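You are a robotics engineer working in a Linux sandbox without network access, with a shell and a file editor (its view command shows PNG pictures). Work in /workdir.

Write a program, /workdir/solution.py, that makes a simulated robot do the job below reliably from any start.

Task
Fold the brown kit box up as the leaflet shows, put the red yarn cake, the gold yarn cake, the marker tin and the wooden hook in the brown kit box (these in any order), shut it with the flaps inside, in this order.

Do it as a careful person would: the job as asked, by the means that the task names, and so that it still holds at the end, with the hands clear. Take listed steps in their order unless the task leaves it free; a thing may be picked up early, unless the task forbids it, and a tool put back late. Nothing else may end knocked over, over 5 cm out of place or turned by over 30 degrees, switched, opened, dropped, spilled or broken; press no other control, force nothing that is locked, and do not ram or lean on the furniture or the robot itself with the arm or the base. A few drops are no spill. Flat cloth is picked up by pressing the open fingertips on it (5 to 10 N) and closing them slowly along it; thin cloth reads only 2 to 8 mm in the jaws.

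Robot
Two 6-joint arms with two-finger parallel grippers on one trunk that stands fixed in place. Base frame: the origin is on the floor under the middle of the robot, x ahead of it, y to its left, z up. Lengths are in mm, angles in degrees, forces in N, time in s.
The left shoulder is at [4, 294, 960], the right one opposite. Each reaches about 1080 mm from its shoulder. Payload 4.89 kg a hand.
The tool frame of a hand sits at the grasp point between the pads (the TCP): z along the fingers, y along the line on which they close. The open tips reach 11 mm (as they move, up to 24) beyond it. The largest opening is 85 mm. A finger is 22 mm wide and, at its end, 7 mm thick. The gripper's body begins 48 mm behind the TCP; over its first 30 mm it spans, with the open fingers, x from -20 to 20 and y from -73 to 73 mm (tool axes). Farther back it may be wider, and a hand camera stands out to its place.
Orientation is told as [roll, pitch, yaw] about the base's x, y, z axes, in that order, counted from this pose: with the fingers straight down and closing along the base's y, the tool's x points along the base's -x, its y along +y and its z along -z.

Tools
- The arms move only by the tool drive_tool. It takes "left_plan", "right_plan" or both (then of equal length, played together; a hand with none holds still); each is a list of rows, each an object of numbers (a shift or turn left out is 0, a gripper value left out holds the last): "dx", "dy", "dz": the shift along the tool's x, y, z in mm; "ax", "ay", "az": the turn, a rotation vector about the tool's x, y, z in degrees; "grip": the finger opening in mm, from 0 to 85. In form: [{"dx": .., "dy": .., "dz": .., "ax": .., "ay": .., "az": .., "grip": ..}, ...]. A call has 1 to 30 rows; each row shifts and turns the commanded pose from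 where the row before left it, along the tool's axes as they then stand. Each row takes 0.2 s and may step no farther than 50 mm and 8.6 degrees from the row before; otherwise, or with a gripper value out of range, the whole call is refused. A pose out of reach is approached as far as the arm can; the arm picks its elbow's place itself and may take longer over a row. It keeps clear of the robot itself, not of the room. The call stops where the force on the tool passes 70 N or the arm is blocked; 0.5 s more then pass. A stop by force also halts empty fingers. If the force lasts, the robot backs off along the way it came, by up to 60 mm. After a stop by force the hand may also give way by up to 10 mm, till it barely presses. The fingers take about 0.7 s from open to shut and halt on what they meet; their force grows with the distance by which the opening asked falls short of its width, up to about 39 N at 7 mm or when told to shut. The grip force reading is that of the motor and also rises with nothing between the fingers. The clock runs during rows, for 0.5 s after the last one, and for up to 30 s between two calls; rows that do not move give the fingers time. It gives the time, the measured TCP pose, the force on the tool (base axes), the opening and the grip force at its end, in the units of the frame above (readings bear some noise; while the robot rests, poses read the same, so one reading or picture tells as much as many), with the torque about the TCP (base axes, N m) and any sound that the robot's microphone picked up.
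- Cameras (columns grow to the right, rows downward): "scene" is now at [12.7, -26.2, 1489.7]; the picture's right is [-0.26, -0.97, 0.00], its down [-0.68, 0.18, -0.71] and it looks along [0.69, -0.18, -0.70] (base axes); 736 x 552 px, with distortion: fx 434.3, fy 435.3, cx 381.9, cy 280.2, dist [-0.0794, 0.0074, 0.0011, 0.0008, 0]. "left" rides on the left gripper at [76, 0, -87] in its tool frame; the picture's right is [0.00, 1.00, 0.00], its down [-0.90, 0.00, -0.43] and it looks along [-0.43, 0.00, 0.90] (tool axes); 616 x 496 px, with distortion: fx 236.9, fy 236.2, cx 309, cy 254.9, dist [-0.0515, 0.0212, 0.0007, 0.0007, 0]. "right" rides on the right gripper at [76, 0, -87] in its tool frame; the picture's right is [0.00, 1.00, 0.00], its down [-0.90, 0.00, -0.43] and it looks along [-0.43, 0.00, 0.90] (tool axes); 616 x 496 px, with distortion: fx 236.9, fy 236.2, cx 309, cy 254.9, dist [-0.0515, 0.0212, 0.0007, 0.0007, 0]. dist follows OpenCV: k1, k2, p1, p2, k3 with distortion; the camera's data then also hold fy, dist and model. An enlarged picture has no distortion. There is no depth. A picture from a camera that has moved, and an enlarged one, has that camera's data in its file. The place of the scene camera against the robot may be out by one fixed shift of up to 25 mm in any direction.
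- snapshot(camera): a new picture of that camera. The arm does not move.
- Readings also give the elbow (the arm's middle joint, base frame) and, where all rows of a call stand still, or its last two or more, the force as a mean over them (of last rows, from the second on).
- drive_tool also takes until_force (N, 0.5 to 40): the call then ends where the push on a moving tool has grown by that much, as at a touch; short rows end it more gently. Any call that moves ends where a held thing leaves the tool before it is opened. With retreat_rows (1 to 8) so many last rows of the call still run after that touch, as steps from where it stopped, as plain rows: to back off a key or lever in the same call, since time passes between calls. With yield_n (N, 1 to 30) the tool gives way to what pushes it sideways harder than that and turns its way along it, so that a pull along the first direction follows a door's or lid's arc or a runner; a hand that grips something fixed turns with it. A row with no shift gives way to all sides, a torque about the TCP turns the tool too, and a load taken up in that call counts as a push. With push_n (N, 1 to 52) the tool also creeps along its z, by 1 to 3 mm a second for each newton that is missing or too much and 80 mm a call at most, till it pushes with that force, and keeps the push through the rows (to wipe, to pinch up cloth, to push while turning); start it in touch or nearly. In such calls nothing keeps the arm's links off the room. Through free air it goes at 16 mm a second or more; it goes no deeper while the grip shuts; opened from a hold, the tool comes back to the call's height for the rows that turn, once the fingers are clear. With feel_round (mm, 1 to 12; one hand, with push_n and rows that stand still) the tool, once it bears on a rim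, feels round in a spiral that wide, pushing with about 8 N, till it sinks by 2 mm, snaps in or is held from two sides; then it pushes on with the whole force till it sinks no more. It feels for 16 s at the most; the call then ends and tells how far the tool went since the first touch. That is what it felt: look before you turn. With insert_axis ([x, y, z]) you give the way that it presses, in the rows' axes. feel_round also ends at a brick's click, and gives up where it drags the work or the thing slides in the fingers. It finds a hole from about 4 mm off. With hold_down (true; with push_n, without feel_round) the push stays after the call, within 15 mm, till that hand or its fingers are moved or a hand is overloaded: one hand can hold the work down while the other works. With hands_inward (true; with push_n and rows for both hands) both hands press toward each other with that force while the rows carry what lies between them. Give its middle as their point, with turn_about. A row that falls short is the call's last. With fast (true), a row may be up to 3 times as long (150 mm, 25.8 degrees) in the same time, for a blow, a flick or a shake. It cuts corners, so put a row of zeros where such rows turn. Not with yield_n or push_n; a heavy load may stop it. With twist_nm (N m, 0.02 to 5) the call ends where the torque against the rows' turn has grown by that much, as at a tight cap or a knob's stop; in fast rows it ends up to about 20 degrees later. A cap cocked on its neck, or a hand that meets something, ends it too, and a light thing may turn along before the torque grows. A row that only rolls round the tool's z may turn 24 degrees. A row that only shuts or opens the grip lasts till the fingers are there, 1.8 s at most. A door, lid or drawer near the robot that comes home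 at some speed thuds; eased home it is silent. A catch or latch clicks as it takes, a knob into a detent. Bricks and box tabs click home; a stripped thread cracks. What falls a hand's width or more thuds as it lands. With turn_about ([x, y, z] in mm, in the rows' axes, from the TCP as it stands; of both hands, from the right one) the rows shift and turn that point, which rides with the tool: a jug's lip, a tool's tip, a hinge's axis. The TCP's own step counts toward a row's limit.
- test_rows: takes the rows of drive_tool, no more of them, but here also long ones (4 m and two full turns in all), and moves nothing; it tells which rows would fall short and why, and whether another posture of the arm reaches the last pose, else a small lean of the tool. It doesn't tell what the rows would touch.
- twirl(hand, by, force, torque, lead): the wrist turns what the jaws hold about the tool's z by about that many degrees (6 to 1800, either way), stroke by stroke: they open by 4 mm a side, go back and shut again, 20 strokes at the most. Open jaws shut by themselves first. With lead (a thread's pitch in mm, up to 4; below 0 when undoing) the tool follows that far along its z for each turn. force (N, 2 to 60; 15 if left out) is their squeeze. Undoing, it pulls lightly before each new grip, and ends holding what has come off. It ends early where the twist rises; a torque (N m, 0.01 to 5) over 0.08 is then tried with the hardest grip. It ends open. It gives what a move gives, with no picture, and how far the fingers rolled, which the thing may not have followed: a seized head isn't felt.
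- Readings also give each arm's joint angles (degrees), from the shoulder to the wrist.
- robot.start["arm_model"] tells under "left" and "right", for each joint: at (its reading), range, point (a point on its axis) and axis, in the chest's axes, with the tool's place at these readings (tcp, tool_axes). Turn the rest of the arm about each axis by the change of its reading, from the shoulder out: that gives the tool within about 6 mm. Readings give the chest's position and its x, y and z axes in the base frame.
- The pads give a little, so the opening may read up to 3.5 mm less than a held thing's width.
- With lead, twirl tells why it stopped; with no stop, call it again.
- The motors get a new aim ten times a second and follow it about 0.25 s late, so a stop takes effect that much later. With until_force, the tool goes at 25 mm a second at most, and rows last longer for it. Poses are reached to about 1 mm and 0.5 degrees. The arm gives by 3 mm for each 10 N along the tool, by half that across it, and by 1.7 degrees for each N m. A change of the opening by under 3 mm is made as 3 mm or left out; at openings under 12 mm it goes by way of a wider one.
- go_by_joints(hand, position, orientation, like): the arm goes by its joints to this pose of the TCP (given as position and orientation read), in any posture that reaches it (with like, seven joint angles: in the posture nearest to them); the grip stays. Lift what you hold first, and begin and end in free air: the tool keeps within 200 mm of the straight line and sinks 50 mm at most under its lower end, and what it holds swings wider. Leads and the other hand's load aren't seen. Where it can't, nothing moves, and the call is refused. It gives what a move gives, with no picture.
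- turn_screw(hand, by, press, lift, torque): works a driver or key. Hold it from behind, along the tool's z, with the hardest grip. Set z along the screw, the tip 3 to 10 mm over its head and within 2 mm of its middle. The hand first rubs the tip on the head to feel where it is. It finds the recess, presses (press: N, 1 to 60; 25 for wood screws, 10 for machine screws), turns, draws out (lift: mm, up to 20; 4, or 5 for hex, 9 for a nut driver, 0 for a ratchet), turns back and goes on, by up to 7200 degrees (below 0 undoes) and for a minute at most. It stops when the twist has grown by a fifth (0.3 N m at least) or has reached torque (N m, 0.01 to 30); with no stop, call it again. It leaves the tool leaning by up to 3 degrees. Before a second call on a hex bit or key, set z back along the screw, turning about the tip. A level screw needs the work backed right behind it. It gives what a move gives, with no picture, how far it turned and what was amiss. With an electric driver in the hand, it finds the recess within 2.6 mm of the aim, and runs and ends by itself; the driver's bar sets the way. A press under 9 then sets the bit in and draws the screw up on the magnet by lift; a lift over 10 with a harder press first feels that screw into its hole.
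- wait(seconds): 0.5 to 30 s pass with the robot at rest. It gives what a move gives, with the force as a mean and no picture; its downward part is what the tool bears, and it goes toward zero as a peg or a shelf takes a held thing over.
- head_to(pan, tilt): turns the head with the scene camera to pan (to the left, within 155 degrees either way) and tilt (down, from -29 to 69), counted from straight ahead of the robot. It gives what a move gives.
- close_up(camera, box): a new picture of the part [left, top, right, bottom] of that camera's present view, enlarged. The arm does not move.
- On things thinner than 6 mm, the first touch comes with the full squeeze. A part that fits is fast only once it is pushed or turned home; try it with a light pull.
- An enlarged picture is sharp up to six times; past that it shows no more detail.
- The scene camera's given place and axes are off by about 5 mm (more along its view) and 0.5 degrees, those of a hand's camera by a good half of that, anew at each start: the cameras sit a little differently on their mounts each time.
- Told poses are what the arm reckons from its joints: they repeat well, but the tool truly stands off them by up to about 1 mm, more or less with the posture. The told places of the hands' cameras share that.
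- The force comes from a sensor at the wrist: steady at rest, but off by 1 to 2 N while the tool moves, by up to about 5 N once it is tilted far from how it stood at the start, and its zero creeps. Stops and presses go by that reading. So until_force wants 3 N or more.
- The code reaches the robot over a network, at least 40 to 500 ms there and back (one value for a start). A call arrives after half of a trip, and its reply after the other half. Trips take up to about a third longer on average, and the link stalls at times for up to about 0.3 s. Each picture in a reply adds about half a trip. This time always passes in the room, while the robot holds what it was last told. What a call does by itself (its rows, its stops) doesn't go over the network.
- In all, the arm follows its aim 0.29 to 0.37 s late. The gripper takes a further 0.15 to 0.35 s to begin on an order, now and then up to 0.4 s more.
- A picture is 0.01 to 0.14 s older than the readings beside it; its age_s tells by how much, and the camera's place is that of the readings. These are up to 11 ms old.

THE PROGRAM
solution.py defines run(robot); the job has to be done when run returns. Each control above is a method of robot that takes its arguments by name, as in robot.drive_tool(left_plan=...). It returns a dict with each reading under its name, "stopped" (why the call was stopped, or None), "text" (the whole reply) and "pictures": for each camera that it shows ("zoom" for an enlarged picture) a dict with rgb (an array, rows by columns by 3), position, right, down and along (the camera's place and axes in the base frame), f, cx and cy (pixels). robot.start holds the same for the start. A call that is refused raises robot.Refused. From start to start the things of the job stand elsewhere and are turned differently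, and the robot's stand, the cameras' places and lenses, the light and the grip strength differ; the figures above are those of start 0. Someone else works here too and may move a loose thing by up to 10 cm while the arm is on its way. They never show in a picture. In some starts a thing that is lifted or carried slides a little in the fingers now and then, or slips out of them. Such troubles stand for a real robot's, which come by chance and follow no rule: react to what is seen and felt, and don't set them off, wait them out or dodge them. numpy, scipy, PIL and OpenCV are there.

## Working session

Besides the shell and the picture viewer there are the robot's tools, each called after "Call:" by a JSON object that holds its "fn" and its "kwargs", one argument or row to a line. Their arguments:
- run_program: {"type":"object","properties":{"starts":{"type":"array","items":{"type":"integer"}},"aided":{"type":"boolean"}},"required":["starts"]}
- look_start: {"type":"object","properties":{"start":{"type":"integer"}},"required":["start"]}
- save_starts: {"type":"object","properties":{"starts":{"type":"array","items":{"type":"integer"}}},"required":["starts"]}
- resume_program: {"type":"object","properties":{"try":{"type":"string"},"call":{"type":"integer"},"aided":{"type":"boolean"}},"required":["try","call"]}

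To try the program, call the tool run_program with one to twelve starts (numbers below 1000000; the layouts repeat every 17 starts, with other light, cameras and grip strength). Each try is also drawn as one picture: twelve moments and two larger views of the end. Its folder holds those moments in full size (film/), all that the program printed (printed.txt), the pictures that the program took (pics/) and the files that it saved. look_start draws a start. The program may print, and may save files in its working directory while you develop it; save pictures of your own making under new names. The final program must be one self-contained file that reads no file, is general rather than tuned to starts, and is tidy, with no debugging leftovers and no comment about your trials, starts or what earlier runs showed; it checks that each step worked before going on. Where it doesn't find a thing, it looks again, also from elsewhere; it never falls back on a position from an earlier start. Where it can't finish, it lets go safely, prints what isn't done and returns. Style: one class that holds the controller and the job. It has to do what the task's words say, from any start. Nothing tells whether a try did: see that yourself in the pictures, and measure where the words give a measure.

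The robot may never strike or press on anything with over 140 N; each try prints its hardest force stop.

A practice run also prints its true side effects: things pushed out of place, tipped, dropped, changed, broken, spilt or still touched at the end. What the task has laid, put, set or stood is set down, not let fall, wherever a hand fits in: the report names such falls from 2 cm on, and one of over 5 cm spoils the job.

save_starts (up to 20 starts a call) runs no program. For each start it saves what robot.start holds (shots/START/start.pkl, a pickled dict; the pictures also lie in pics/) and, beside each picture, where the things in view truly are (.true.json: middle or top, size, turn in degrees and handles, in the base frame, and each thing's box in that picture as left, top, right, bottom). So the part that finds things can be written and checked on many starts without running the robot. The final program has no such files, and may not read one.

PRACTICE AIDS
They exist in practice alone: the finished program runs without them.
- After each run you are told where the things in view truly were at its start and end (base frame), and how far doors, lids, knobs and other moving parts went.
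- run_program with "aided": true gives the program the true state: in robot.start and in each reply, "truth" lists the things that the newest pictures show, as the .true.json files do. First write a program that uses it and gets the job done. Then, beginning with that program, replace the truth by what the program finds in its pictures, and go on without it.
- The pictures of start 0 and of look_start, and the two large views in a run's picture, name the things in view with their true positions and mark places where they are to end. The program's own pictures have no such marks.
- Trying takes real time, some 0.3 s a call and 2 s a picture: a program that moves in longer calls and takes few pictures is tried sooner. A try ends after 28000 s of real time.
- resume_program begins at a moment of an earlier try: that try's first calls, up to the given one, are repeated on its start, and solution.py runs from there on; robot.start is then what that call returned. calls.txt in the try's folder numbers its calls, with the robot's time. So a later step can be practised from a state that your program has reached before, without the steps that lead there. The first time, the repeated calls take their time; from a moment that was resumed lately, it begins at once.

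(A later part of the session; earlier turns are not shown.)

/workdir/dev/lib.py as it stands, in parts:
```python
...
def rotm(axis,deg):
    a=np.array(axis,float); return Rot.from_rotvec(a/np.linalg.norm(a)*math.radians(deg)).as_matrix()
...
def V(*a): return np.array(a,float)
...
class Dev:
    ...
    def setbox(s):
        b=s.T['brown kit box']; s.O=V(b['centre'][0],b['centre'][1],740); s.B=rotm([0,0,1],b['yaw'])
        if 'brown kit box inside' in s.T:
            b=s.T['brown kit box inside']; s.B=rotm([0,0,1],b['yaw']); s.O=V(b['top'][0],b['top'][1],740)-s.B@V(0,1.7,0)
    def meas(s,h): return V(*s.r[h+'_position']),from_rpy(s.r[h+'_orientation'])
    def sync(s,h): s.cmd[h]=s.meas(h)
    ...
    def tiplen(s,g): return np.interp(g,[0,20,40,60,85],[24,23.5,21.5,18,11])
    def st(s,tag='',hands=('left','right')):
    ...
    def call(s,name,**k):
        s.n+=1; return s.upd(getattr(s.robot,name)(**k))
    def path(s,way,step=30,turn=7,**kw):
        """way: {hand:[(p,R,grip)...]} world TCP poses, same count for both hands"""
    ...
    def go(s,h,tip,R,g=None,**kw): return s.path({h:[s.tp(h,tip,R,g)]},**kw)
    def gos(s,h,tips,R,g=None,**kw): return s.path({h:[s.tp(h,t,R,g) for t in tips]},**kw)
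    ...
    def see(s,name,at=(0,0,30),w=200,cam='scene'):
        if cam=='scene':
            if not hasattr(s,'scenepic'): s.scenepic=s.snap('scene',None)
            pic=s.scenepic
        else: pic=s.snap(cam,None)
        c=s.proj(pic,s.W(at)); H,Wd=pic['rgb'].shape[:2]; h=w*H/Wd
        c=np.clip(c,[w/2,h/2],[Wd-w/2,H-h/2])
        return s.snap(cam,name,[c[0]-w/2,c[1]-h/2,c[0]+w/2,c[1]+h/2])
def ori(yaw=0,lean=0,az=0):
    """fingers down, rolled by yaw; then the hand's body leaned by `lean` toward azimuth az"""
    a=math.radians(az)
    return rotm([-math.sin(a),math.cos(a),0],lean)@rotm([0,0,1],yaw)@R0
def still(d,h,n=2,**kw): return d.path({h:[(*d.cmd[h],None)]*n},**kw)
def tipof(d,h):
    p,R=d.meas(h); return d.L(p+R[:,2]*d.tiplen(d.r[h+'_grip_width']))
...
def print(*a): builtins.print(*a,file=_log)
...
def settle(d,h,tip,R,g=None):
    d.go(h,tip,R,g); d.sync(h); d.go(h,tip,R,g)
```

```bash
cd /workdir; cat >> dev/lib.py <<'E'
def axis(R,v): return [float(x) for x in R.T@V(*v)]
def hold(d,h,at,R,n=25,bias=(0,0)):
    d.go(h,(at[0],at[1],90),R,0); d.go(h,(at[0],at[1],12),R); d.go(h,(at[0],at[1],-3),R,until_force=3)
    p,Q=d.cmd[h]; b=d.B@V(*bias,0)
    d.path({h:[(p+b*k,Q,None) for k in (0,0,0,.3,.6,1,1)]},push_n=n,hold_down=True,insert_axis=axis(R,(0,0,-1))); d.st('hold',[h])
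def rel(d,h,steps,**kw):
    """steps: list of (shift in box frame, turn matrix in box frame or None, pivot offset)"""
    p,R=d.cmd[h]; w=[]
    for s in steps:
        p=p+d.B@V(*s); w.append((p,R,None))
    return d.path({h:w},**kw)
E
cat > dev/e3.py <<'E'
def run(robot):
    d=Dev(robot)
    RL=ori(0,35,90)
    hold(d,'left',(0,55),RL,35,(-7,0))
    H=['right']
    RR=ori(90,6,0); off=V(-6.4,0,.7)
    def P(u,z): return V(u,-30,z)+off
    d.go('right',P(-153,30),RR,0); settle(d,'right',P(-153,5),RR); d.setbox()
    d.go('right',P(-153,-.7),RR); d.go('right',P(-149,-.7),RR)
    kw=dict(push_n=13,insert_axis=axis(RR,(1,0,0)))
    rel(d,'right',[(0,0,0)]*3,**kw); d.st('push')
    u0=(tipof(d,'right')-off)[0]
    for k in range(7):
        rel(d,'right',[(.5*k,0,2)]*2,**kw); d.st('lift')
    d.see('a',(-100,0,30),150)
    def at(phi,r=50):
        a=math.radians(phi)
        if phi<=90: return P(u0+52*(1-math.cos(a))-1.5*math.sin(a),max(1,52*math.sin(a)-3))
        return P(u0+52-r*math.cos(a)-1.5*math.sin(a),1.5+r*math.sin(a)-1.5*math.cos(a))
    for phi in (50,60,75,90):
        d.go('right',at(phi),RR); d.st(f'phi{phi}',H)
    for phi in (80,70,60,50,40):
        d.go('right',at(phi),RR); d.st(f'back{phi}',H)
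    for top in (110,130,150):
        d.gos('right',[at(p,45) for p in range(50,top+1,10)],RR); d.st(f'top{top}',H)
        d.gos('right',[at(p,45) for p in range(top,39,-10)],RR); d.st(f'rel',H)
        d.call('wait',seconds=5); d.st('wait',H)
    d.see('b',(-100,0,30),150)
E
./mk e3.py
```

```text
(no output)
```

Call:
{"fn": "run_program", "kwargs": {
  "starts": [6],
  "aided": true
}}

```text
start 6: the program ran to its end; ended at 74 s after 38 calls; force stops 0; side effects: kit box is still touched; picture: runs/013_start6/film.png
truly, at the start (base frame, mm): brown kit box middle [768.0, -53.0, 741.0], turned -4.0 degrees; yarn cake middle [612.0, -308.0, 756.0], turned -72.0 degrees; brown kit box inside top [768.0, -51.0, 743.0], turned -4.0 degrees; yarn cake middle [903.0, -375.0, 756.0], turned 109.0 degrees; marker tin middle [777.0, -304.0, 749.0], turned -22.0 degrees; wooden hook middle [745.0, -465.0, 748.0], turned 100.0 degrees; brown kit box left back ear middle [653.0, 56.0, 741.0], turned to 0.0 degrees (shut 90.0, open 0.0); brown kit box left side middle [646.0, -45.0, 741.0], turned to 0.0 degrees (shut 90.0, open 0.0); brown kit box left lid wing middle [669.0, 156.0, 741.0], turned to 0.0 degrees (shut 90.0, open 0.0); brown kit box back wall middle [774.0, 49.0, 741.0], turned to -0.0 degrees (shut 90.0, open 0.0); brown kit box left front ear middle [639.0, -147.0, 741.0], turned to -0.0 degrees (shut 90.0, open 0.0); brown kit box lid middle [780.0, 146.0, 741.0], turned to 0.0 degrees (shut 90.0, open 0.0); brown kit box inner wall middle [758.0, -212.0, 741.0], turned to -0.0 degrees (shut 90.0, open 0.0); brown kit box lid flap middle [786.0, 238.0, 741.0], turned to 0.0 degrees (shut 90.0, open 0.0); brown kit box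 front wall middle [761.0, -155.0, 741.0], turned to -0.0 degrees (shut 90.0, open 0.0); crown band middle [686.0, -745.0, 774.0], turned -90.0 degrees
truly, at the end (base frame, mm): brown kit box middle [767.0, -53.0, 741.0], turned -3.0 degrees; yarn cake middle [612.0, -308.0, 756.0], turned -72.0 degrees; brown kit box inside top [767.0, -51.0, 743.0], turned -3.0 degrees; yarn cake middle [903.0, -375.0, 756.0], turned 109.0 degrees; marker tin middle [777.0, -304.0, 749.0], turned -22.0 degrees; wooden hook middle [745.0, -465.0, 748.0], turned 100.0 degrees; brown kit box back wall middle [772.0, 49.0, 741.0], turned to 0.2 degrees (shut 90.0, open 0.0); brown kit box left side middle [650.0, -47.0, 756.0], turned to 35.7 degrees (shut 90.0, open 0.0); brown kit box left front ear middle [644.0, -149.0, 756.0], turned to -0.0 degrees (shut 90.0, open 0.0); brown kit box left back ear middle [655.0, 55.0, 756.0], turned to 0.1 degrees (shut 90.0, open 0.0); brown kit box right back ear middle [894.0, 43.0, 742.0], turned to 0.2 degrees (shut 90.0, open 0.0); brown kit box lid middle [777.0, 146.0, 742.0], turned to -0.2 degrees (shut 90.0, open 0.0); brown kit box right side middle [889.0, -59.0, 742.0], turned to 0.2 degrees (shut 90.0, open 0.0); brown kit box front wall middle [762.0, -155.0, 742.0], turned to -0.0 degrees (shut 90.0, open 0.0); brown kit box right lid wing middle [889.0, 144.0, 742.0], turned to -0.0 degrees (shut 90.0, open 0.0); brown kit box left lid wing middle [666.0, 155.0, 742.0], turned to 0.0 degrees (shut 90.0, open 0.0)
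truly, parts that move: brown kit box left back ear turns from 90 (shut) to 0 (open) degrees: 0 at the start, 0 to 0.1 on the way, 0.1 at the end; brown kit box left side turns from 90 (shut) to 0 (open) degrees: 0 at the start, 0 to 90.5 on the way, 35.7 at the end; brown kit box left lid wing turns from 90 (shut) to 0 (open) degrees: 0 at the start, 0 to 0 on the way, 0 at the end; brown kit box back wall turns from 90 (shut) to 0 (open) degrees: -0 at the start, -0 to 0.2 on the way, 0.2 at the end; brown kit box left front ear turns from 90 (shut) to 0 (open) degrees: -0 at the start, -0 to -0 on the way, -0 at the end; brown kit box lid turns from 90 (shut) to 0 (open) degrees: 0 at the start, -0.2 to 0 on the way, -0.2 at the end; brown kit box inner wall turns from 90 (shut) to 0 (open) degrees: -0 at the start, -0 to -0 on the way, -0 at the end; brown kit box lid flap turns from 90 (shut) to 0 (open) degrees: 0 at the start, 0 to 0 on the way, 0 at the end
```

```bash
cd /workdir; ./pr
```

```text
runs/013_start6
[4] hold t=8 L tip[0.5 55.6 4. ] F[11.3 -1.7 31.8] g0 box[0. 0. 0.] -4 
[10] push t=19 L tip[0.1 55.9 3.9] F[8.9 -1.3 33.3] g0 R tip[-152.9 -29.8 0.3] F[-8. -2.8 6.5] g0 box[0. 0. 0.] -4 
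[11] lift t=20 L tip[0.1 55.9 3.8] F[8.4 -1.1 33.7] g0 R tip[-152.4 -30. 1. ] F[-8.1 -0.9 0. ] g0 box[0. 0. 0.] -4 LS=1
[12] lift t=21 L tip[0.1 55.9 3.8] F[8.3 -1.3 33.5] g0 R tip[-151.7 -30.3 3.9] F[-12.5 -0.3 -0.1] g0 box[0. 0. 0.] -4 LS=4
[13] lift t=23 L tip[0.2 55.9 3.8] F[8.9 -0.8 33.4] g0 R tip[-150.6 -30.6 8.2] F[-14.9 -2.8 -0.1] g0 box[0. 0. 0.] -3 LS=9
[14] lift t=24 L tip[0.3 56.1 3.8] F[9.1 -1.5 33.3] g0 R tip[-149.4 -30.8 12.9] F[-13.3 -2.8 -0.6] g0 box[1. 0.1 0. ] -3 LS=15
[15] lift t=25 L tip[0.3 56.1 3.8] F[9.4 -0.9 33.1] g0 R tip[-147.7 -30.9 16.8] F[-15. -3.1 0.5] g0 box[1. 0.1 0. ] -3 LS=20
[16] lift t=26 L tip[0.3 56.2 3.8] F[9.3 -1. 33.1] g0 R tip[-145.8 -30.8 21.2] F[-14.6 -2.8 2.1] g0 box[1. 0.1 0. ] -3 LS=25
[17] lift t=28 L tip[0.4 56.2 3.8] F[9.8 -0.7 33.1] g0 R tip[-142.3 -31. 27. ] F[-14.6 -2.8 4.5] g0 box[1. 0.1 0. ] -3 LS=32
[20] phi50 t=30 R tip[-133. -30.1 38.3] F[-8.7 -3.8 4.7] g0 box[1. 0.1 0. ] -3 LS=49
[21] phi60 t=31 R tip[-125.1 -29.3 44.2] F[-6.5 -1.9 4.9] g0 ERR3 box[1. 0.1 0. ] -3 LS=59
[22] phi75 t=32 R tip[-112.8 -29.3 49.8] F[-4.4 -0.7 5. ] g0 ERR3 box[1. 0.1 0. ] -3 LS=74
[23] phi90 t=33 R tip[-97.9 -29.1 51.7] F[-2.8 -0.6 5.2] g0 ERR5 box[1. 0.1 0. ] -3 LS=90
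[24] back80 t=34 R tip[-106.2 -29.1 51.2] F[-2.3 -0.4 3.8] g0 ERR6 box[1. 0.1 0. ] -3 LS=81
[25] back70 t=36 R tip[-115.3 -29.1 49. ] F[-2.9 -1.5 5.9] g0 ERR5 box[1. 0.1 0. ] -3 LS=70
[26] back60 t=38 R tip[-122.4 -28.6 43.7] F[0.4 0.1 -0.4] g0 ERR6 box[1. 0.1 0. ] -3 LS=44
[27] back50 t=39 R tip[-130.2 -29.4 39. ] F[0.1 -0.1 -0.2] g0 ERR5 box[1. 0.1 0. ] -3 LS=44
[28] back40 t=40 R tip[-136. -28.6 31.8] F[0.5 -0.7 0.1] g0 ERR6 box[1. 0.1 0. ] -3 LS=36
[29] top110 t=42 R tip[-81.5 -29.5 46.3] F[0.6 -0.1 0.3] g0 ERR5 box[1. 0.1 0. ] -3 LS=36
[30] rel t=44 R tip[-135.8 -29.2 32.2] F[0.3 0. 0. ] g0 ERR6 box[1. 0.1 0. ] -3 LS=36
[31] wait t=50 R tip[-135.8 -29. 32.4] F[0.4 0.1 0. ] g0 ERR6 box[0. 0. 0.] -3 LS=36
[32] top130 t=53 R tip[-68.4 -29.3 39.4] F[0.2 0.1 0.1] g0 ERR5 box[0. 0. 0.] -3 LS=36
[33] rel t=56 R tip[-136.6 -29.3 32. ] F[0.4 -0.2 0.3] g0 ERR5 box[0. 0. 0.] -3 LS=36
[34] wait t=62 R tip[-136.5 -29.3 32.1] F[0.3 -0.4 0.3] g0 ERR5 box[0. 0. 0.] -3 LS=36
[35] top150 t=65 R tip[-57.6 -29. 28.2] F[0.2 0.3 -0.1] g0 ERR5 box[0. 0. 0.] -3 LS=36
[36] rel t=68 R tip[-136.7 -29.2 32.4] F[0.2 0.3 0. ] g0 ERR5 box[0. 0. 0.] -3 LS=36
[37] wait t=74 R tip[-136.6 -29.2 32.4] F[-0.1 0.3 0.2] g0 ERR5 box[0. 0. 0.] -3 LS=36
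```

```bash
cd /workdir; cat > dev/e3.py <<'E'
def run(robot):
    d=Dev(robot)
    RL=ori(0,40,90)
    hold(d,'left',(20,45),RL,35,(-5,0))
    H=['right']
    RR=ori(0,6,0); off=V(-11,0,1.1)
    def P(u,z): return V(u,-5,z)+off
    d.go('right',P(-153,30),RR,0); settle(d,'right',P(-153,5),RR); d.setbox()
    d.go('right',P(-153,-.7),RR); d.go('right',P(-149,-.7),RR)
    kw=dict(push_n=13,insert_axis=axis(RR,(1,0,0)))
    rel(d,'right',[(0,0,0)]*3,**kw); d.st('push')
    u0=(tipof(d,'right')-off)[0]
    rel(d,'right',[(.3*k,0,2.5) for k in range(10)],**kw); d.st('lift')
    def at(phi,r=40):
        a=math.radians(phi)
        if phi<=90: return P(u0+52*(1-math.cos(a))-1.5*math.sin(a),min(40,max(20,52*math.sin(a)-12)))
        return P(u0+52-r*math.cos(a)-1.5*math.sin(a),1.5+r*math.sin(a)-1.5*math.cos(a))
    for phi in (45,60,75,90):
        d.go('right',at(phi),RR); d.st(f'phi{phi}',H)
    for phi in (80,70,60,50):
        d.go('right',at(phi),RR); d.st(f'back{phi}',H)
    d.sync('right')
    for top in (110,130,150):
        d.gos('right',[at(p) for p in range(50,top+1,10)],RR); d.st(f'top{top}',H)
        if top==130: d.see('a',(-100,0,30),150)
        for p in range(top-15,top-61,-15):
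            d.go('right',at(p),RR); d.st(f'rel{p}',H)
        d.call('wait',seconds=20); d.st('wait',H)
    d.see('b',(-100,0,30),150)
E
./mk e3.py
```

```text
(no output)
```

Call:
{"fn": "run_program", "kwargs": {
  "starts": [6],
  "aided": true
}}

```text
start 6: the program ran to its end; ended at 116 s after 40 calls; force stops 0; side effects: kit box is still touched; kit box left side is still touched; picture: runs/014_start6/film.png
truly, at the start (base frame, mm): brown kit box middle [768.0, -53.0, 741.0], turned -4.0 degrees; yarn cake middle [612.0, -308.0, 756.0], turned -72.0 degrees; brown kit box inside top [768.0, -51.0, 743.0], turned -4.0 degrees; yarn cake middle [903.0, -375.0, 756.0], turned 109.0 degrees; marker tin middle [777.0, -304.0, 749.0], turned -22.0 degrees; wooden hook middle [745.0, -465.0, 748.0], turned 100.0 degrees; brown kit box left back ear middle [653.0, 56.0, 741.0], turned to 0.0 degrees (shut 90.0, open 0.0); brown kit box left side middle [646.0, -45.0, 741.0], turned to 0.0 degrees (shut 90.0, open 0.0); brown kit box left lid wing middle [669.0, 156.0, 741.0], turned to 0.0 degrees (shut 90.0, open 0.0); brown kit box back wall middle [774.0, 49.0, 741.0], turned to -0.0 degrees (shut 90.0, open 0.0); brown kit box left front ear middle [639.0, -147.0, 741.0], turned to -0.0 degrees (shut 90.0, open 0.0); brown kit box lid middle [780.0, 146.0, 741.0], turned to 0.0 degrees (shut 90.0, open 0.0); brown kit box inner wall middle [758.0, -212.0, 741.0], turned to -0.0 degrees (shut 90.0, open 0.0); brown kit box lid flap middle [786.0, 238.0, 741.0], turned to 0.0 degrees (shut 90.0, open 0.0); brown kit box front wall middle [761.0, -155.0, 741.0], turned to -0.0 degrees (shut 90.0, open 0.0); crown band middle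 [686.0, -745.0, 774.0], turned -90.0 degrees
truly, at the end (base frame, mm): brown kit box middle [769.0, -53.0, 741.0], turned -3.0 degrees; yarn cake middle [612.0, -308.0, 756.0], turned -72.0 degrees; brown kit box inside top [769.0, -51.0, 743.0], turned -3.0 degrees; yarn cake middle [903.0, -375.0, 756.0], turned 109.0 degrees; marker tin middle [777.0, -304.0, 749.0], turned -22.0 degrees; wooden hook middle [745.0, -465.0, 748.0], turned 100.0 degrees; brown kit box left side middle [673.0, -48.0, 767.0], turned to 91.5 degrees (shut 90.0, open 0.0); brown kit box back wall middle [774.0, 50.0, 742.0], turned to 0.3 degrees (shut 90.0, open 0.0); brown kit box left front ear middle [665.0, -150.0, 767.0], turned to -5.6 degrees (shut 90.0, open 0.0); brown kit box left back ear middle [676.0, 54.0, 767.0], turned to -5.5 degrees (shut 90.0, open 0.0); brown kit box right back ear middle [896.0, 43.0, 742.0], turned to 0.2 degrees (shut 90.0, open 0.0); brown kit box right side middle [891.0, -59.0, 742.0], turned to 0.2 degrees (shut 90.0, open 0.0); brown kit box lid middle [779.0, 147.0, 742.0], turned to -0.3 degrees (shut 90.0, open 0.0); brown kit box front wall middle [764.0, -155.0, 742.0], turned to 0.0 degrees (shut 90.0, open 0.0); brown kit box right lid wing middle [891.0, 144.0, 742.0], turned to -0.0 degrees (shut 90.0, open 0.0); brown kit box wall top middle [762.0, -184.0, 742.0], turned to -0.0 degrees (shut 90.0, open 0.0)
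truly, parts that move: brown kit box left back ear turns from 90 (shut) to 0 (open) degrees: 0 at the start, -14.2 to 0.1 on the way, -5.5 at the end; brown kit box left side turns from 90 (shut) to 0 (open) degrees: 0 at the start, 0 to 142.5 on the way, 91.5 at the end; brown kit box left lid wing turns from 90 (shut) to 0 (open) degrees: 0 at the start, 0 to 0 on the way, -0 at the end; brown kit box back wall turns from 90 (shut) to 0 (open) degrees: -0 at the start, -0 to 0.3 on the way, 0.3 at the end; brown kit box left front ear turns from 90 (shut) to 0 (open) degrees: -0 at the start, -14.2 to -0 on the way, -5.6 at the end; brown kit box lid turns from 90 (shut) to 0 (open) degrees: 0 at the start, -0.3 to 0 on the way, -0.3 at the end; brown kit box inner wall turns from 90 (shut) to 0 (open) degrees: -0 at the start, -0 to -0 on the way, -0 at the end; brown kit box lid flap turns from 90 (shut) to 0 (open) degrees: 0 at the start, 0 to 0 on the way, 0 at the end
```

```bash
cd /workdir; ./pr
```

```text
runs/014_start6
[4] hold t=8 L tip[20.5 45.3 5. ] F[5.3 -3.2 32.9] g0 box[0. 0. 0.] -4 
[10] push t=19 L tip[20.4 45.4 5. ] F[5.1 -3. 34. ] g0 R tip[-158.3 -4.8 1.3] F[-15.1 -1.4 5.4] g0 box[0. 0. 0.] -4 
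[11] lift t=22 L tip[20.6 45.4 5. ] F[5.4 -2.9 34. ] g0 R tip[-152.1 -5.2 24.7] F[-12.8 -0.6 1.9] g0 box[0. 0. 0.] -4 LS=28
[12] phi45 t=23 R tip[-147.4 -5.8 29.5] F[-24.9 -4.8 11.6] g0 ERR5 box[2. 0.1 0. ] -3 LS=34
[13] phi60 t=24 R tip[-133.8 -5.5 43.4] F[-19.1 -6.1 20.9] g0 ERR9 box[2. 0.1 0. ] -3 LS=56
[14] phi75 t=26 R tip[-117.6 -4.8 39.7] F[-3.1 -0.7 0.6] g0 ERR3 box[2. 0.1 0. ] -3 LS=79
[15] phi90 t=27 R tip[-104.1 -4.3 41.2] F[-2.8 1. -0.4] g0 ERR4 box[2. 0.1 0. ] -3 LS=94
[16] back80 t=28 R tip[-112.3 -5.1 41.8] F[-1.4 0.4 -0.4] g0 ERR4 box[2. 0.1 0. ] -3 LS=84
[17] back70 t=29 R tip[-120.8 -5.4 39.5] F[-1.1 -0.4 0.8] g0 ERR5 box[2. 0.1 0. ] -3 LS=75
[18] back60 t=30 R tip[-128.3 -4.9 35.6] F[-0.6 -0.6 0.4] g0 ERR5 box[2. 0.1 0. ] -3 LS=66
[19] back50 t=31 R tip[-135.7 -5.3 30.9] F[-0.1 -0.6 0. ] g0 ERR5 box[2. 0.1 0. ] -3 LS=56
[20] top110 t=33 R tip[-94.9 -5. 39.9] F[-3.8 0.4 -0.9] g0 box[2. 0.1 0. ] -3 LS=107
[21] rel95 t=34 R tip[-103.9 -4.8 41.5] F[-1.4 -0.1 -1.1] g0 box[2. 0.1 0. ] -3 LS=94
[22] rel80 t=36 R tip[-116.8 -4.6 40.3] F[-0.8 -1.3 0.6] g0 box[2. 0.1 0. ] -3 LS=80
[23] rel65 t=37 R tip[-129.3 -5.2 35.2] F[-0.3 -0.7 -0.4] g0 box[2. 0.1 0. ] -3 LS=65
[24] rel50 t=38 R tip[-140.6 -4.6 28.8] F[0.6 0.1 -0.2] g0 box[2. 0.1 0. ] -3 LS=53
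[25] wait t=58 R tip[-140.7 -4.7 28.5] F[0.6 -0.1 -0.1] g0 box[2. 0.1 0. ] -3 LS=53
[26] top130 t=61 R tip[-82.2 -4.9 33.9] F[-3.8 -0.1 0.5] g0 box[2. 0.1 0. ] -3 LS=128
[29] rel115 t=63 R tip[-90.6 -5.3 39.2] F[-1.1 -0.4 1.4] g0 box[2. 0.1 0. ] -3 LS=114
[30] rel100 t=64 R tip[-101. -5. 41.6] F[-1. 0.3 0.3] g0 box[2. 0.1 0. ] -3 LS=99
[31] rel85 t=66 R tip[-111.7 -4.9 40.2] F[-0.4 -0.2 0.2] g0 box[1. 0.1 0. ] -3 LS=86
[32] rel70 t=67 R tip[-125.8 -5.6 37. ] F[0.2 0.1 -0.1] g0 box[1. 0.1 0. ] -3 LS=70
[33] wait t=88 R tip[-125.2 -4.8 37.6] F[-0.6 -0.2 0.4] g0 box[1. 0.1 0. ] -3 LS=71
[34] top150 t=91 R tip[-74.9 -4.7 27.3] F[-11.3 -0.4 9.6] g0 ERR4 box[1. 0.1 0. ] -3 LS=142 LF=-14 LB=-14
[35] rel135 t=92 R tip[-79. -5.1 31.3] F[-0.5 0.9 2.1] g0 box[1. 0.1 0. ] -3 LS=135 LF=-6 LB=-6
[36] rel120 t=93 R tip[-87.4 -5.4 37.7] F[-1.1 -0.2 0.8] g0 box[1. 0.1 0. ] -3 LS=120 LF=-6 LB=-6
[37] rel105 t=94 R tip[-97.7 -5. 40.9] F[-1.1 0.3 -0.2] g0 box[1. 0.1 0. ] -3 LS=104 LF=-6 LB=-6
[38] rel90 t=95 R tip[-107.4 -4.8 40.1] F[0.2 -0.9 -0.1] g0 box[1. 0.1 0. ] -3 LS=91 LF=-6 LB=-6
[39] wait t=116 R tip[-107.4 -4.9 40.3] F[-0.2 -0.9 0.2] g0 box[1. 0.1 0. ] -3 LS=92 LF=-6 LB=-6
```

```bash
cd /workdir
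cat > dev/top.py <<'E'
import pickle,json,numpy as np,cv2
def warp(pic,xr,yr,s,z=740):
    xs=np.arange(xr[1],xr[0],-1/s); ys=np.arange(yr[1],yr[0],-1/s)
    P=np.stack(np.broadcast_arrays(xs[:,None],ys[None,:],z),-1)-pic['position']
    zz=P@pic['along']; a=(P@pic['right'])/zz; b=(P@pic['down'])/zz
    k1,k2,p1,p2,_=pic['dist']; r2=a*a+b*b; k=1+k1*r2+k2*r2*r2
    u=pic['cx']+pic['f']*(a*k+2*p1*a*b+p2*(r2+2*a*a)); v=pic['cy']+pic['fy']*(b*k+p1*(r2+2*b*b)+2*p2*a*b)
    return cv2.remap(pic['rgb'],u.astype('f4'),v.astype('f4'),cv2.INTER_LINEAR)
L=[]; s=.45
for n in range(17):
    d=pickle.load(open(f'shots/{n}/start.pkl','rb'))
    im=warp(d['pictures']['scene'],(450,1200),(-700,500),s)
    im=np.clip(im*(120/im.mean()),0,255).astype('u1'); ov=im.copy()
    for x in range(500,1200,100): cv2.line(ov,(0,int((1200-x)*s)),(999,int((1200-x)*s)),(255,255,0)); cv2.putText(im,str(x),(0,int((1200-x)*s)),0,.35,(255,0,0))
    for y in range(-600,500,200): cv2.line(ov,(int((500-y)*s),0),(int((500-y)*s),999),(255,255,0)); cv2.putText(im,str(y),(int((500-y)*s),335),0,.35,(255,0,0))
    im=cv2.addWeighted(im,.8,ov,.2,0); cv2.putText(im,str(n),(30,25),0,.9,(255,0,0),2); L.append(im)
L+=[L[0]*0]*3
cv2.imwrite('pics/tops.png',np.vstack([np.hstack(L[i:i+4]) for i in range(0,20,4)])[...,::-1])
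E
python3 dev/top.py
```

```text
(no output)
```

View /workdir/pics/tops.png

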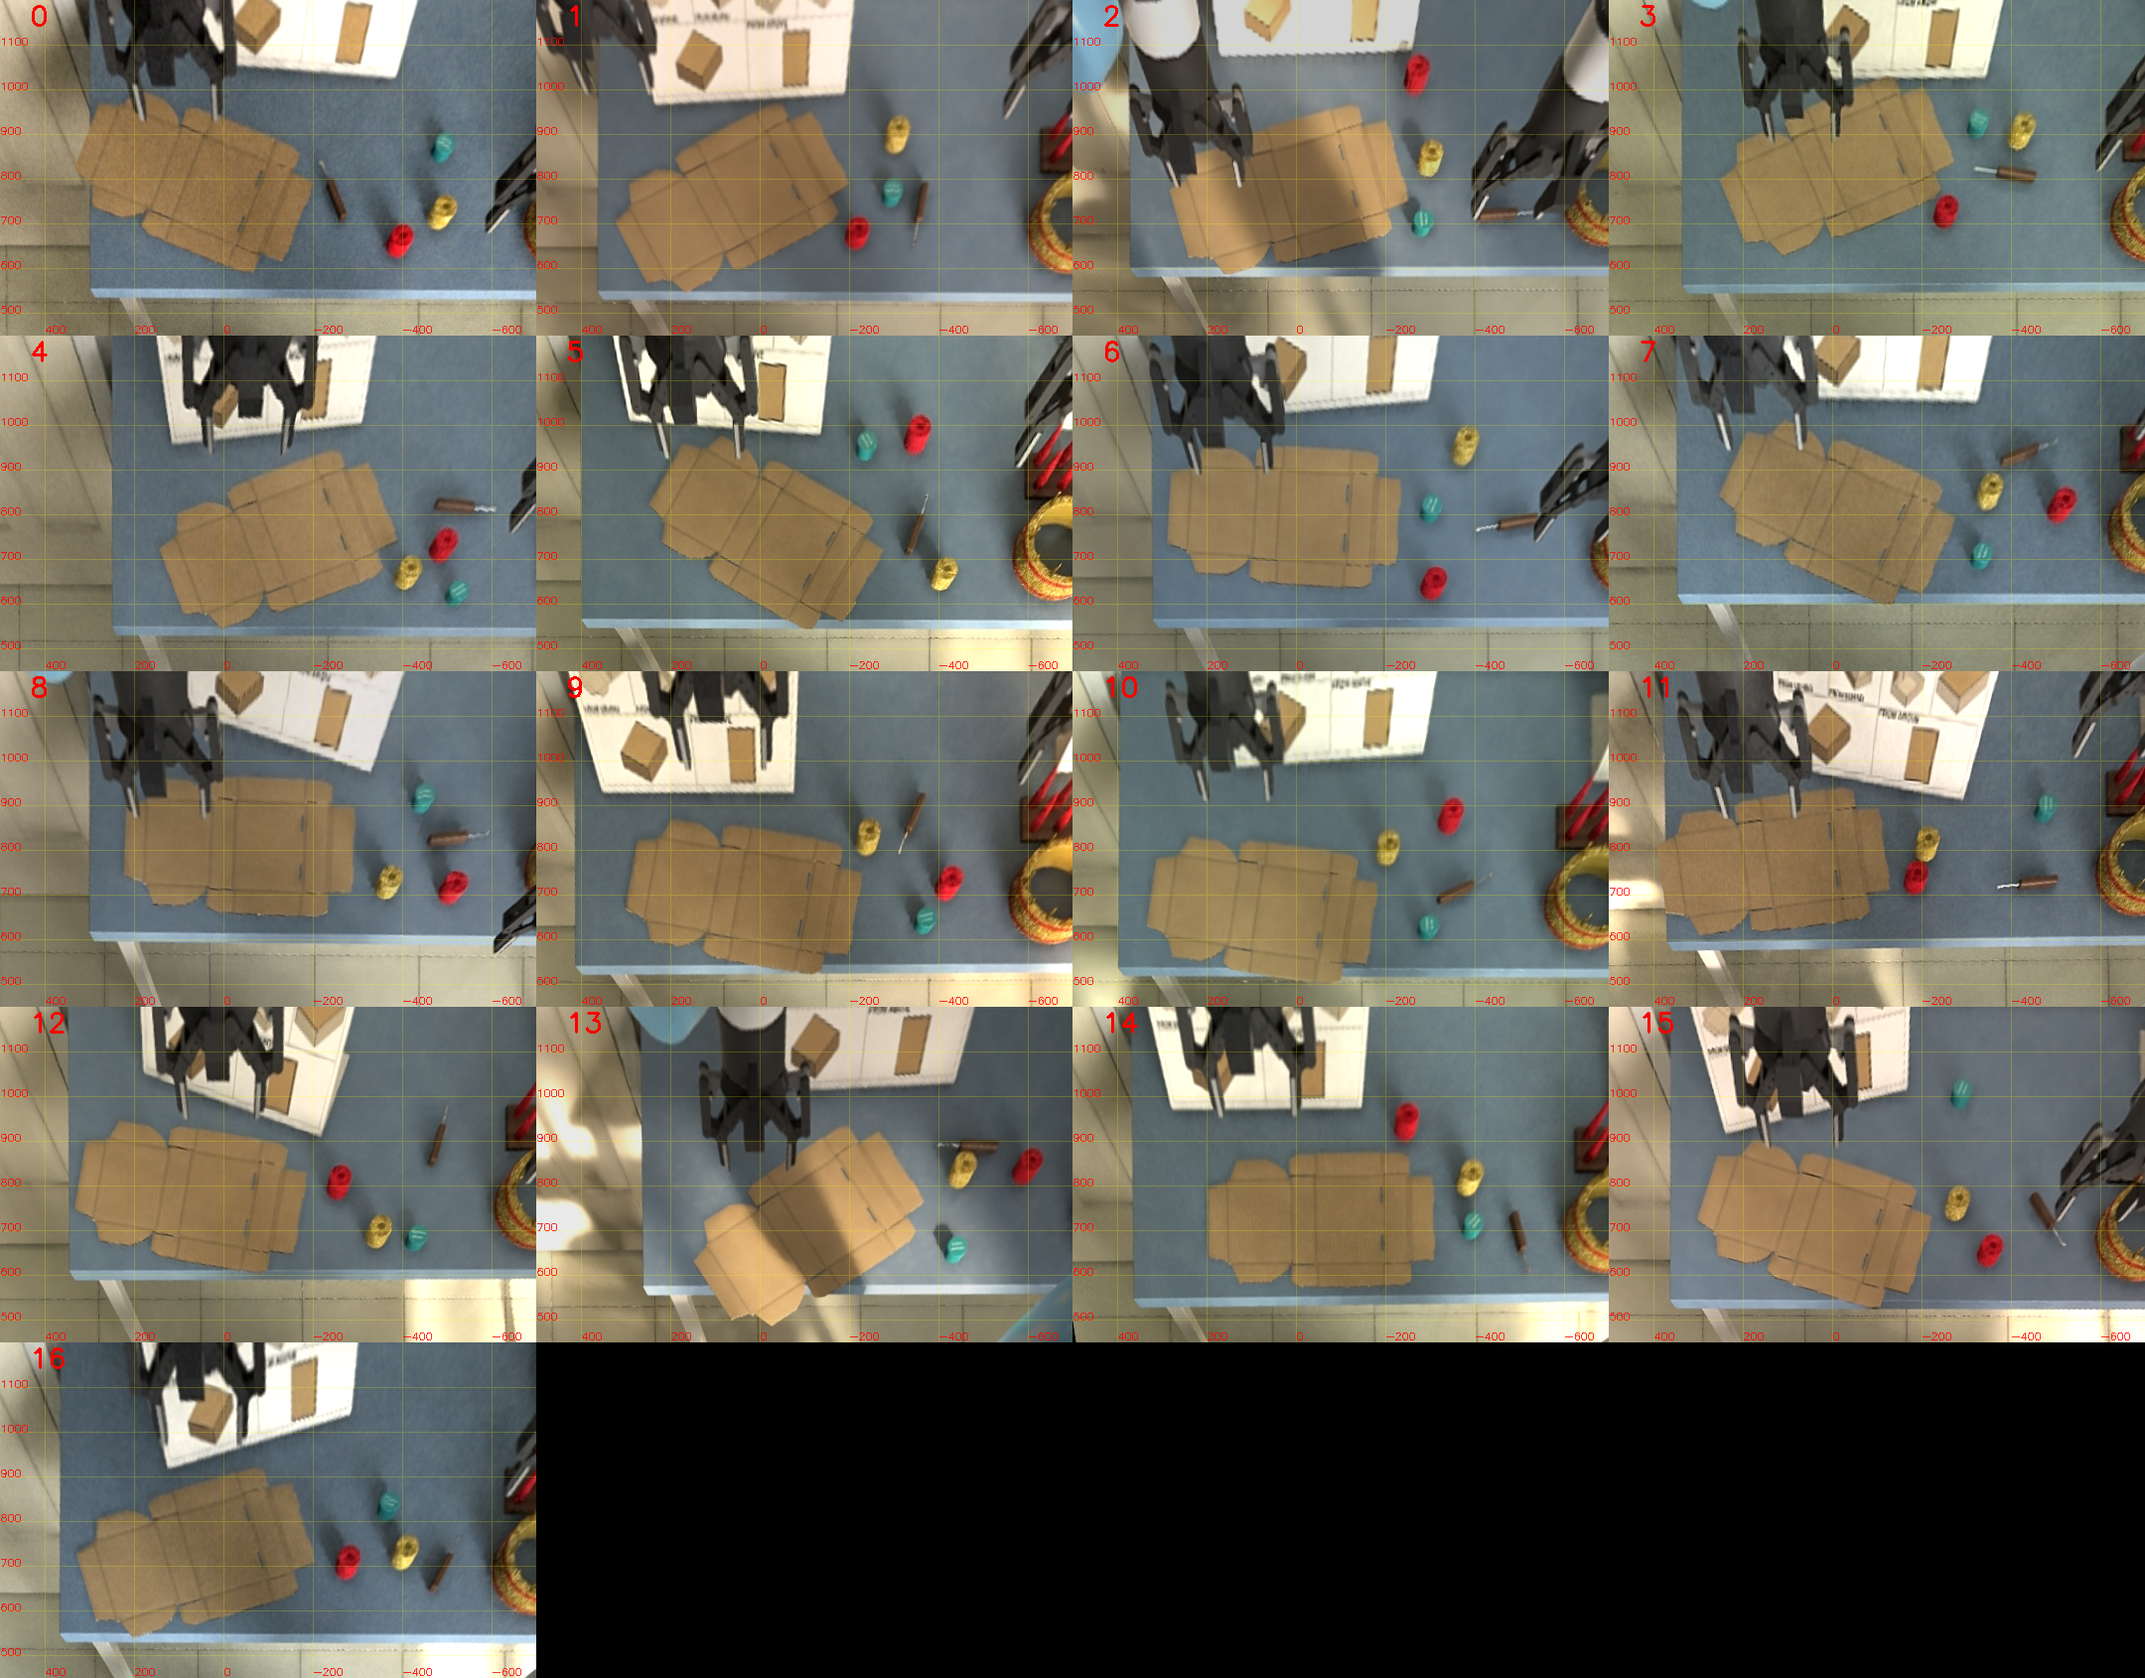

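```bash
cd /workdir
cat >> dev/lib.py <<'E'
Z=V(0,0,1)
def resync(d,h):
    p,R=d.meas(h); d.cmd[h]=(p-0.4*V(*d.r[h+'_contact_force']),R)
def lift(d,h,z=110):
    p,R=d.cmd[h]; t=d.L(p+R[:,2]*d.tiplen(d.grip[h]))
    d.path({h:[(p+Z*(z-t[2]),R,None)]}); d.sync(h)
def park(d,h):
    lift(d,h,130)
    d.go(h,(-60,330,200) if h=='left' else (-60,-300,200),ori(0)); d.sync(h)
def slide(d,h,O,yaw):
    R=ori(0); at=V(0,50,0)
    d.go(h,at+Z*80,R,85); d.go(h,at+Z*12,R); d.go(h,at-Z*3,R,until_force=3)
    still(d,h,3,push_n=14)
    p,Q=d.cmd[h]; B=rotm(Z,yaw); T=B@d.B.T
    q=V(*O,740)+T@(p-d.O)
    d.path({h:[(q,T@Q,None),(q,T@Q,None)]},step=12,turn=3,push_n=14); d.st('slid',[h])
    lift(d,h,80); d.setbox(); print(d.O)
def fold(d,h,hinge,n,L,top,yaw,deep=.7,N=13):
    n=V(*n,0); hinge=V(*hinge,1.5); az=math.degrees(math.atan2(-n[1],-n[0]))
    R=ori(yaw,6,az); off=n*11+Z*1.1
    def P(s,z): return hinge+n*s+Z*(z-1.5)+off
    d.go(h,P(L+6,90),R,0); settle(d,h,P(L+6,6),R)
    d.go(h,P(L+6,-deep),R); d.go(h,P(L+1,-deep),R)
    kw=dict(push_n=N,insert_axis=axis(R,-n))
    rel(d,h,[(0,0,0)]*3,**kw); d.st('push',[h])
    s0=(tipof(d,h)-off-hinge)@n-L
    rel(d,h,[Z*L/20.8-n*.3*k for k in range(10)],**kw); d.st('lift',[h]); resync(d,h)
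    def at(phi):
        a=math.radians(phi); down=np.interp(phi,[55,90],[deep+2,12])
        if phi<=96: return P(s0+L*math.cos(a)+1.5*math.sin(a)-np.interp(phi,[30,60],[3,1]),1.5+L*math.sin(a)-1.5*math.cos(a)-down)
        r=L-12
        return P(s0+r*math.cos(a)+1.5*math.sin(a),1.5+r*math.sin(a)-1.5*math.cos(a))
    d.gos(h,[at(p) for p in (40,50,60,70,80,90)],R); d.st('90',[h])
    d.gos(h,[at(p) for p in np.linspace(100,top,6)],R); d.st('top',[h])
    d.gos(h,[at(p) for p in np.linspace(top-10,100,4)]+[at(90)+n*10,at(90)+n*15+Z*50],R); d.sync(h); d.st('rel',[h])
def ear(d,h,su,sv,top,R,z=14,r=46):
    hinge=V(su*96.5,sv*73.3,0); out=V(su,0,0); along=V(0,sv,0)
    def at(phi):
        a=math.radians(phi); e=along*math.cos(a)-out*math.sin(a); nrm=out*math.cos(a)+along*math.sin(a)
        corners=[R[:,0]*i*11+R[:,1]*j*6.5 for i in(-1,1) for j in(-1,1)]+[R[:,0]*i*7.5+R[:,1]*j*13 for i in(-1,1) for j in(-1,1)]
        return hinge+e*r+nrm*(1.5+max(c@nrm for c in corners))+Z*z
    d.go(h,at(-25)+Z*75,R,0); d.go(h,at(-25),R)
    d.gos(h,[at(p) for p in np.linspace(-10,90,8)],R); d.st('e90',[h])
    d.gos(h,[at(p) for p in np.linspace(100,top,5)],R); d.st('etop',[h])
    d.gos(h,[at(p) for p in np.linspace(top-15,60,5)]+[at(60)+Z*75],R); d.st('erel',[h])
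E
cat > dev/e5.py <<'E'
def run(robot):
    d=Dev(robot)
    slide(d,'left',(678,75),0)
    hold(d,'left',(0,45),ori(0,40,90),35,(-4,0)); d.setbox()
    fold(d,'right',(-96.5,0),(-1,0),51.5,140,0,deep=4)
    d.setbox()
    fold(d,'right',(96.5,0),(1,0),51.5,140,0)
    d.setbox(); d.see('a',(0,0,30),170)
    ear(d,'right',-1,-1,140,ori(0))
    ear(d,'right',1,-1,150,ori(0))
    park(d,'right'); d.st('park')
    d.see('b',(0,0,30),170)
E
./mk e5.py
```

```text
(no output)
```

Call:
{"fn": "run_program", "kwargs": {
  "starts": [6],
  "aided": true
}}

```text
start 6: the program ran to its end; ended at 89 s after 45 calls; force stops 0; side effects: kit box is still touched; picture: runs/015_start6/film.png
truly, at the start (base frame, mm): brown kit box middle [768.0, -53.0, 741.0], turned -4.0 degrees; yarn cake middle [612.0, -308.0, 756.0], turned -72.0 degrees; brown kit box inside top [768.0, -51.0, 743.0], turned -4.0 degrees; yarn cake middle [903.0, -375.0, 756.0], turned 109.0 degrees; marker tin middle [777.0, -304.0, 749.0], turned -22.0 degrees; wooden hook middle [745.0, -465.0, 748.0], turned 100.0 degrees; brown kit box left back ear middle [653.0, 56.0, 741.0], turned to 0.0 degrees (shut 90.0, open 0.0); brown kit box left side middle [646.0, -45.0, 741.0], turned to 0.0 degrees (shut 90.0, open 0.0); brown kit box left lid wing middle [669.0, 156.0, 741.0], turned to 0.0 degrees (shut 90.0, open 0.0); brown kit box back wall middle [774.0, 49.0, 741.0], turned to -0.0 degrees (shut 90.0, open 0.0); brown kit box left front ear middle [639.0, -147.0, 741.0], turned to -0.0 degrees (shut 90.0, open 0.0); brown kit box lid middle [780.0, 146.0, 741.0], turned to 0.0 degrees (shut 90.0, open 0.0); brown kit box inner wall middle [758.0, -212.0, 741.0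], turned to -0.0 degrees (shut 90.0, open 0.0); brown kit box lid flap middle [786.0, 238.0, 741.0], turned to 0.0 degrees (shut 90.0, open 0.0); brown kit box front wall middle [761.0, -155.0, 741.0], turned to -0.0 degrees (shut 90.0, open 0.0); crown band middle [686.0, -745.0, 774.0], turned -90.0 degrees
truly, at the end (base frame, mm): brown kit box middle [689.0, 45.0, 741.0], turned -6.0 degrees; yarn cake middle [612.0, -308.0, 756.0], turned -72.0 degrees; brown kit box inside top [689.0, 47.0, 743.0], turned -6.0 degrees; yarn cake middle [903.0, -375.0, 756.0], turned 109.0 degrees; marker tin middle [777.0, -304.0, 749.0], turned -22.0 degrees; wooden hook middle [745.0, -465.0, 748.0], turned 100.0 degrees; brown kit box back wall middle [699.0, 147.0, 741.0], turned to 0.2 degrees (shut 90.0, open 0.0); brown kit box left back ear middle [588.0, 157.0, 762.0], turned to -0.2 degrees (shut 90.0, open 0.0); brown kit box right back ear middle [811.0, 135.0, 761.0], turned to -1.3 degrees (shut 90.0, open 0.0); brown kit box right side middle [800.0, 34.0, 762.0], turned to 53.6 degrees (shut 90.0, open 0.0); brown kit box left side middle [578.0, 56.0, 762.0], turned to 53.0 degrees (shut 90.0, open 0.0); brown kit box lid middle [709.0, 243.0, 742.0], turned to -0.2 degrees (shut 90.0, open 0.0); brown kit box front wall middle [679.0, -57.0, 742.0], turned to -0.0 degrees (shut 90.0, open 0.0); brown kit box right front ear middle [770.0, -45.0, 779.0], turned to 72.6 degrees (shut 90.0, open 0.0); brown kit box left front ear middle [591.0, -29.0, 778.0], turned to 69.5 degrees (shut 90.0, open 0.0); brown kit box right lid wing middle [820.0, 236.0, 742.0], turned to 0.4 degrees (shut 90.0, open 0.0)
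truly, parts that move: brown kit box left back ear turns from 90 (shut) to 0 (open) degrees: 0 at the start, -0.2 to 0.3 on the way, -0.2 at the end; brown kit box left side turns from 90 (shut) to 0 (open) degrees: 0 at the start, 0 to 134.2 on the way, 53 at the end; brown kit box left lid wing turns from 90 (shut) to 0 (open) degrees: 0 at the start, 0 to 0.5 on the way, 0.5 at the end; brown kit box back wall turns from 90 (shut) to 0 (open) degrees: -0 at the start, -0 to 0.2 on the way, 0.2 at the end; brown kit box left front ear turns from 90 (shut) to 0 (open) degrees: -0 at the start, -0.1 to 136.5 on the way, 69.5 at the end; brown kit box lid turns from 90 (shut) to 0 (open) degrees: 0 at the start, -0.2 to 0 on the way, -0.2 at the end; brown kit box inner wall turns from 90 (shut) to 0 (open) degrees: -0 at the start, -0 to -0 on the way, -0 at the end; brown kit box lid flap turns from 90 (shut) to 0 (open) degrees: 0 at the start, 0 to 0 on the way, 0 at the end
```

```bash
cd /workdir; ./pr
```

```text
runs/015_start6
[5] slid t=11 L tip[-98.7 169.4 1.5] F[3.4 -4.6 14.8] g86 box[-83.6 91.4 0. ] -5 
[690.9 44.3 740. ]
[10] hold t=20 L tip[0.5 45.2 5.1] F[3.9 -2.8 32.7] g0 box[0. 0. 0.] -5 
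[16] push t=32 R tip[-158.1 0.2 -2.8] F[-16.5 -1.8 3.3] g0 box[0. 0. 0.] -5 
[17] lift t=34 R tip[-152.2 0.1 21.3] F[-14. -1.4 1.8] g0 box[1. 0.1 0. ] -5 LS=28
[18] 90 t=37 R tip[-108.8 -0.5 45.2] F[-3.3 0.6 0.4] g0 ERR4 box[1. 0.1 0. ] -5 LS=90
[19] top t=39 R tip[-77.8 -0.8 33.3] F[-1. 0. 4.] g0 ERR4 box[1. 0.1 0. ] -5 LS=134
[20] rel t=41 R tip[-122.9 -0.9 94. ] F[-0.1 -0. -0.4] g0 box[1. 0.1 0. ] -5 LS=68
[26] push t=52 R tip[158.2 -0.1 0.9] F[10.3 0.7 2.3] g0 box[-1.1 0.9 0. ] -5 LS=68
[27] lift t=54 R tip[150.4 -1.2 25.8] F[11.6 -0.5 1.6] g0 box[-3.1 0.7 0. ] -6 LS=68 RS=30
[28] 90 t=56 R tip[108.1 0.9 42.7] F[2.4 0.1 1.7] g0 box[-3.1 0.7 0. ] -6 LS=68 RS=90
[29] top t=59 R tip[78.7 0.7 30.9] F[2.4 0.2 4.4] g0 box[-3.1 0.7 0. ] -6 LS=68 RS=135 RF=-1 RB=-1
[30] rel t=61 R tip[122.6 0.8 91.9] F[-0.5 -0.1 -0.2] g0 box[-3.1 0.7 0. ] -6 LS=68 RS=69 RF=-1 RB=-1
[35] e90 t=69 R tip[-50.7 -87.4 13.6] F[-0.3 -0.7 0.7] g0 box[-0. -0. -0.] -6 LS=88 RS=69 LF=94 RB=-1
[36] etop t=71 R tip[-54.1 -47.2 13.8] F[0.3 -0.4 0.7] g0 box[-0. -0. -0.] -6 LS=69 RS=69 LF=136 RB=-1
[37] erel t=73 R tip[-65. -110.7 88.7] F[-0.5 -0.2 -0.1] g0 box[-0. -0. -0.] -6 LS=53 RS=69 LF=70 RB=-1
[40] e90 t=80 R tip[51. -87.8 14.3] F[0.6 -0.8 0.5] g0 box[-0. -0. -0.] -6 LS=53 RS=87 LF=70 RF=93 RB=-1
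[41] etop t=81 R tip[60.9 -40.5 13.9] F[-0.7 -0.4 0.3] g0 box[-0. -0. -0.] -6 LS=53 RS=68 RF=145 RB=-1
[42] erel t=84 R tip[65.1 -110.8 88. ] F[0. -0.2 0.2] g0 box[-0. -0. -0.] -6 LS=53 RS=54 RF=73 RB=-1
[44] park t=88 L tip[0.4 44.9 5. ] F[-1.5 -1.7 35.8] g0 R tip[-59.6 -299.9 200. ] F[0.2 0.1 -0.2] g0 box[-0. -0. -0.] -6 LS=53 RS=54 LF=70 RF=73 RB=-1
```

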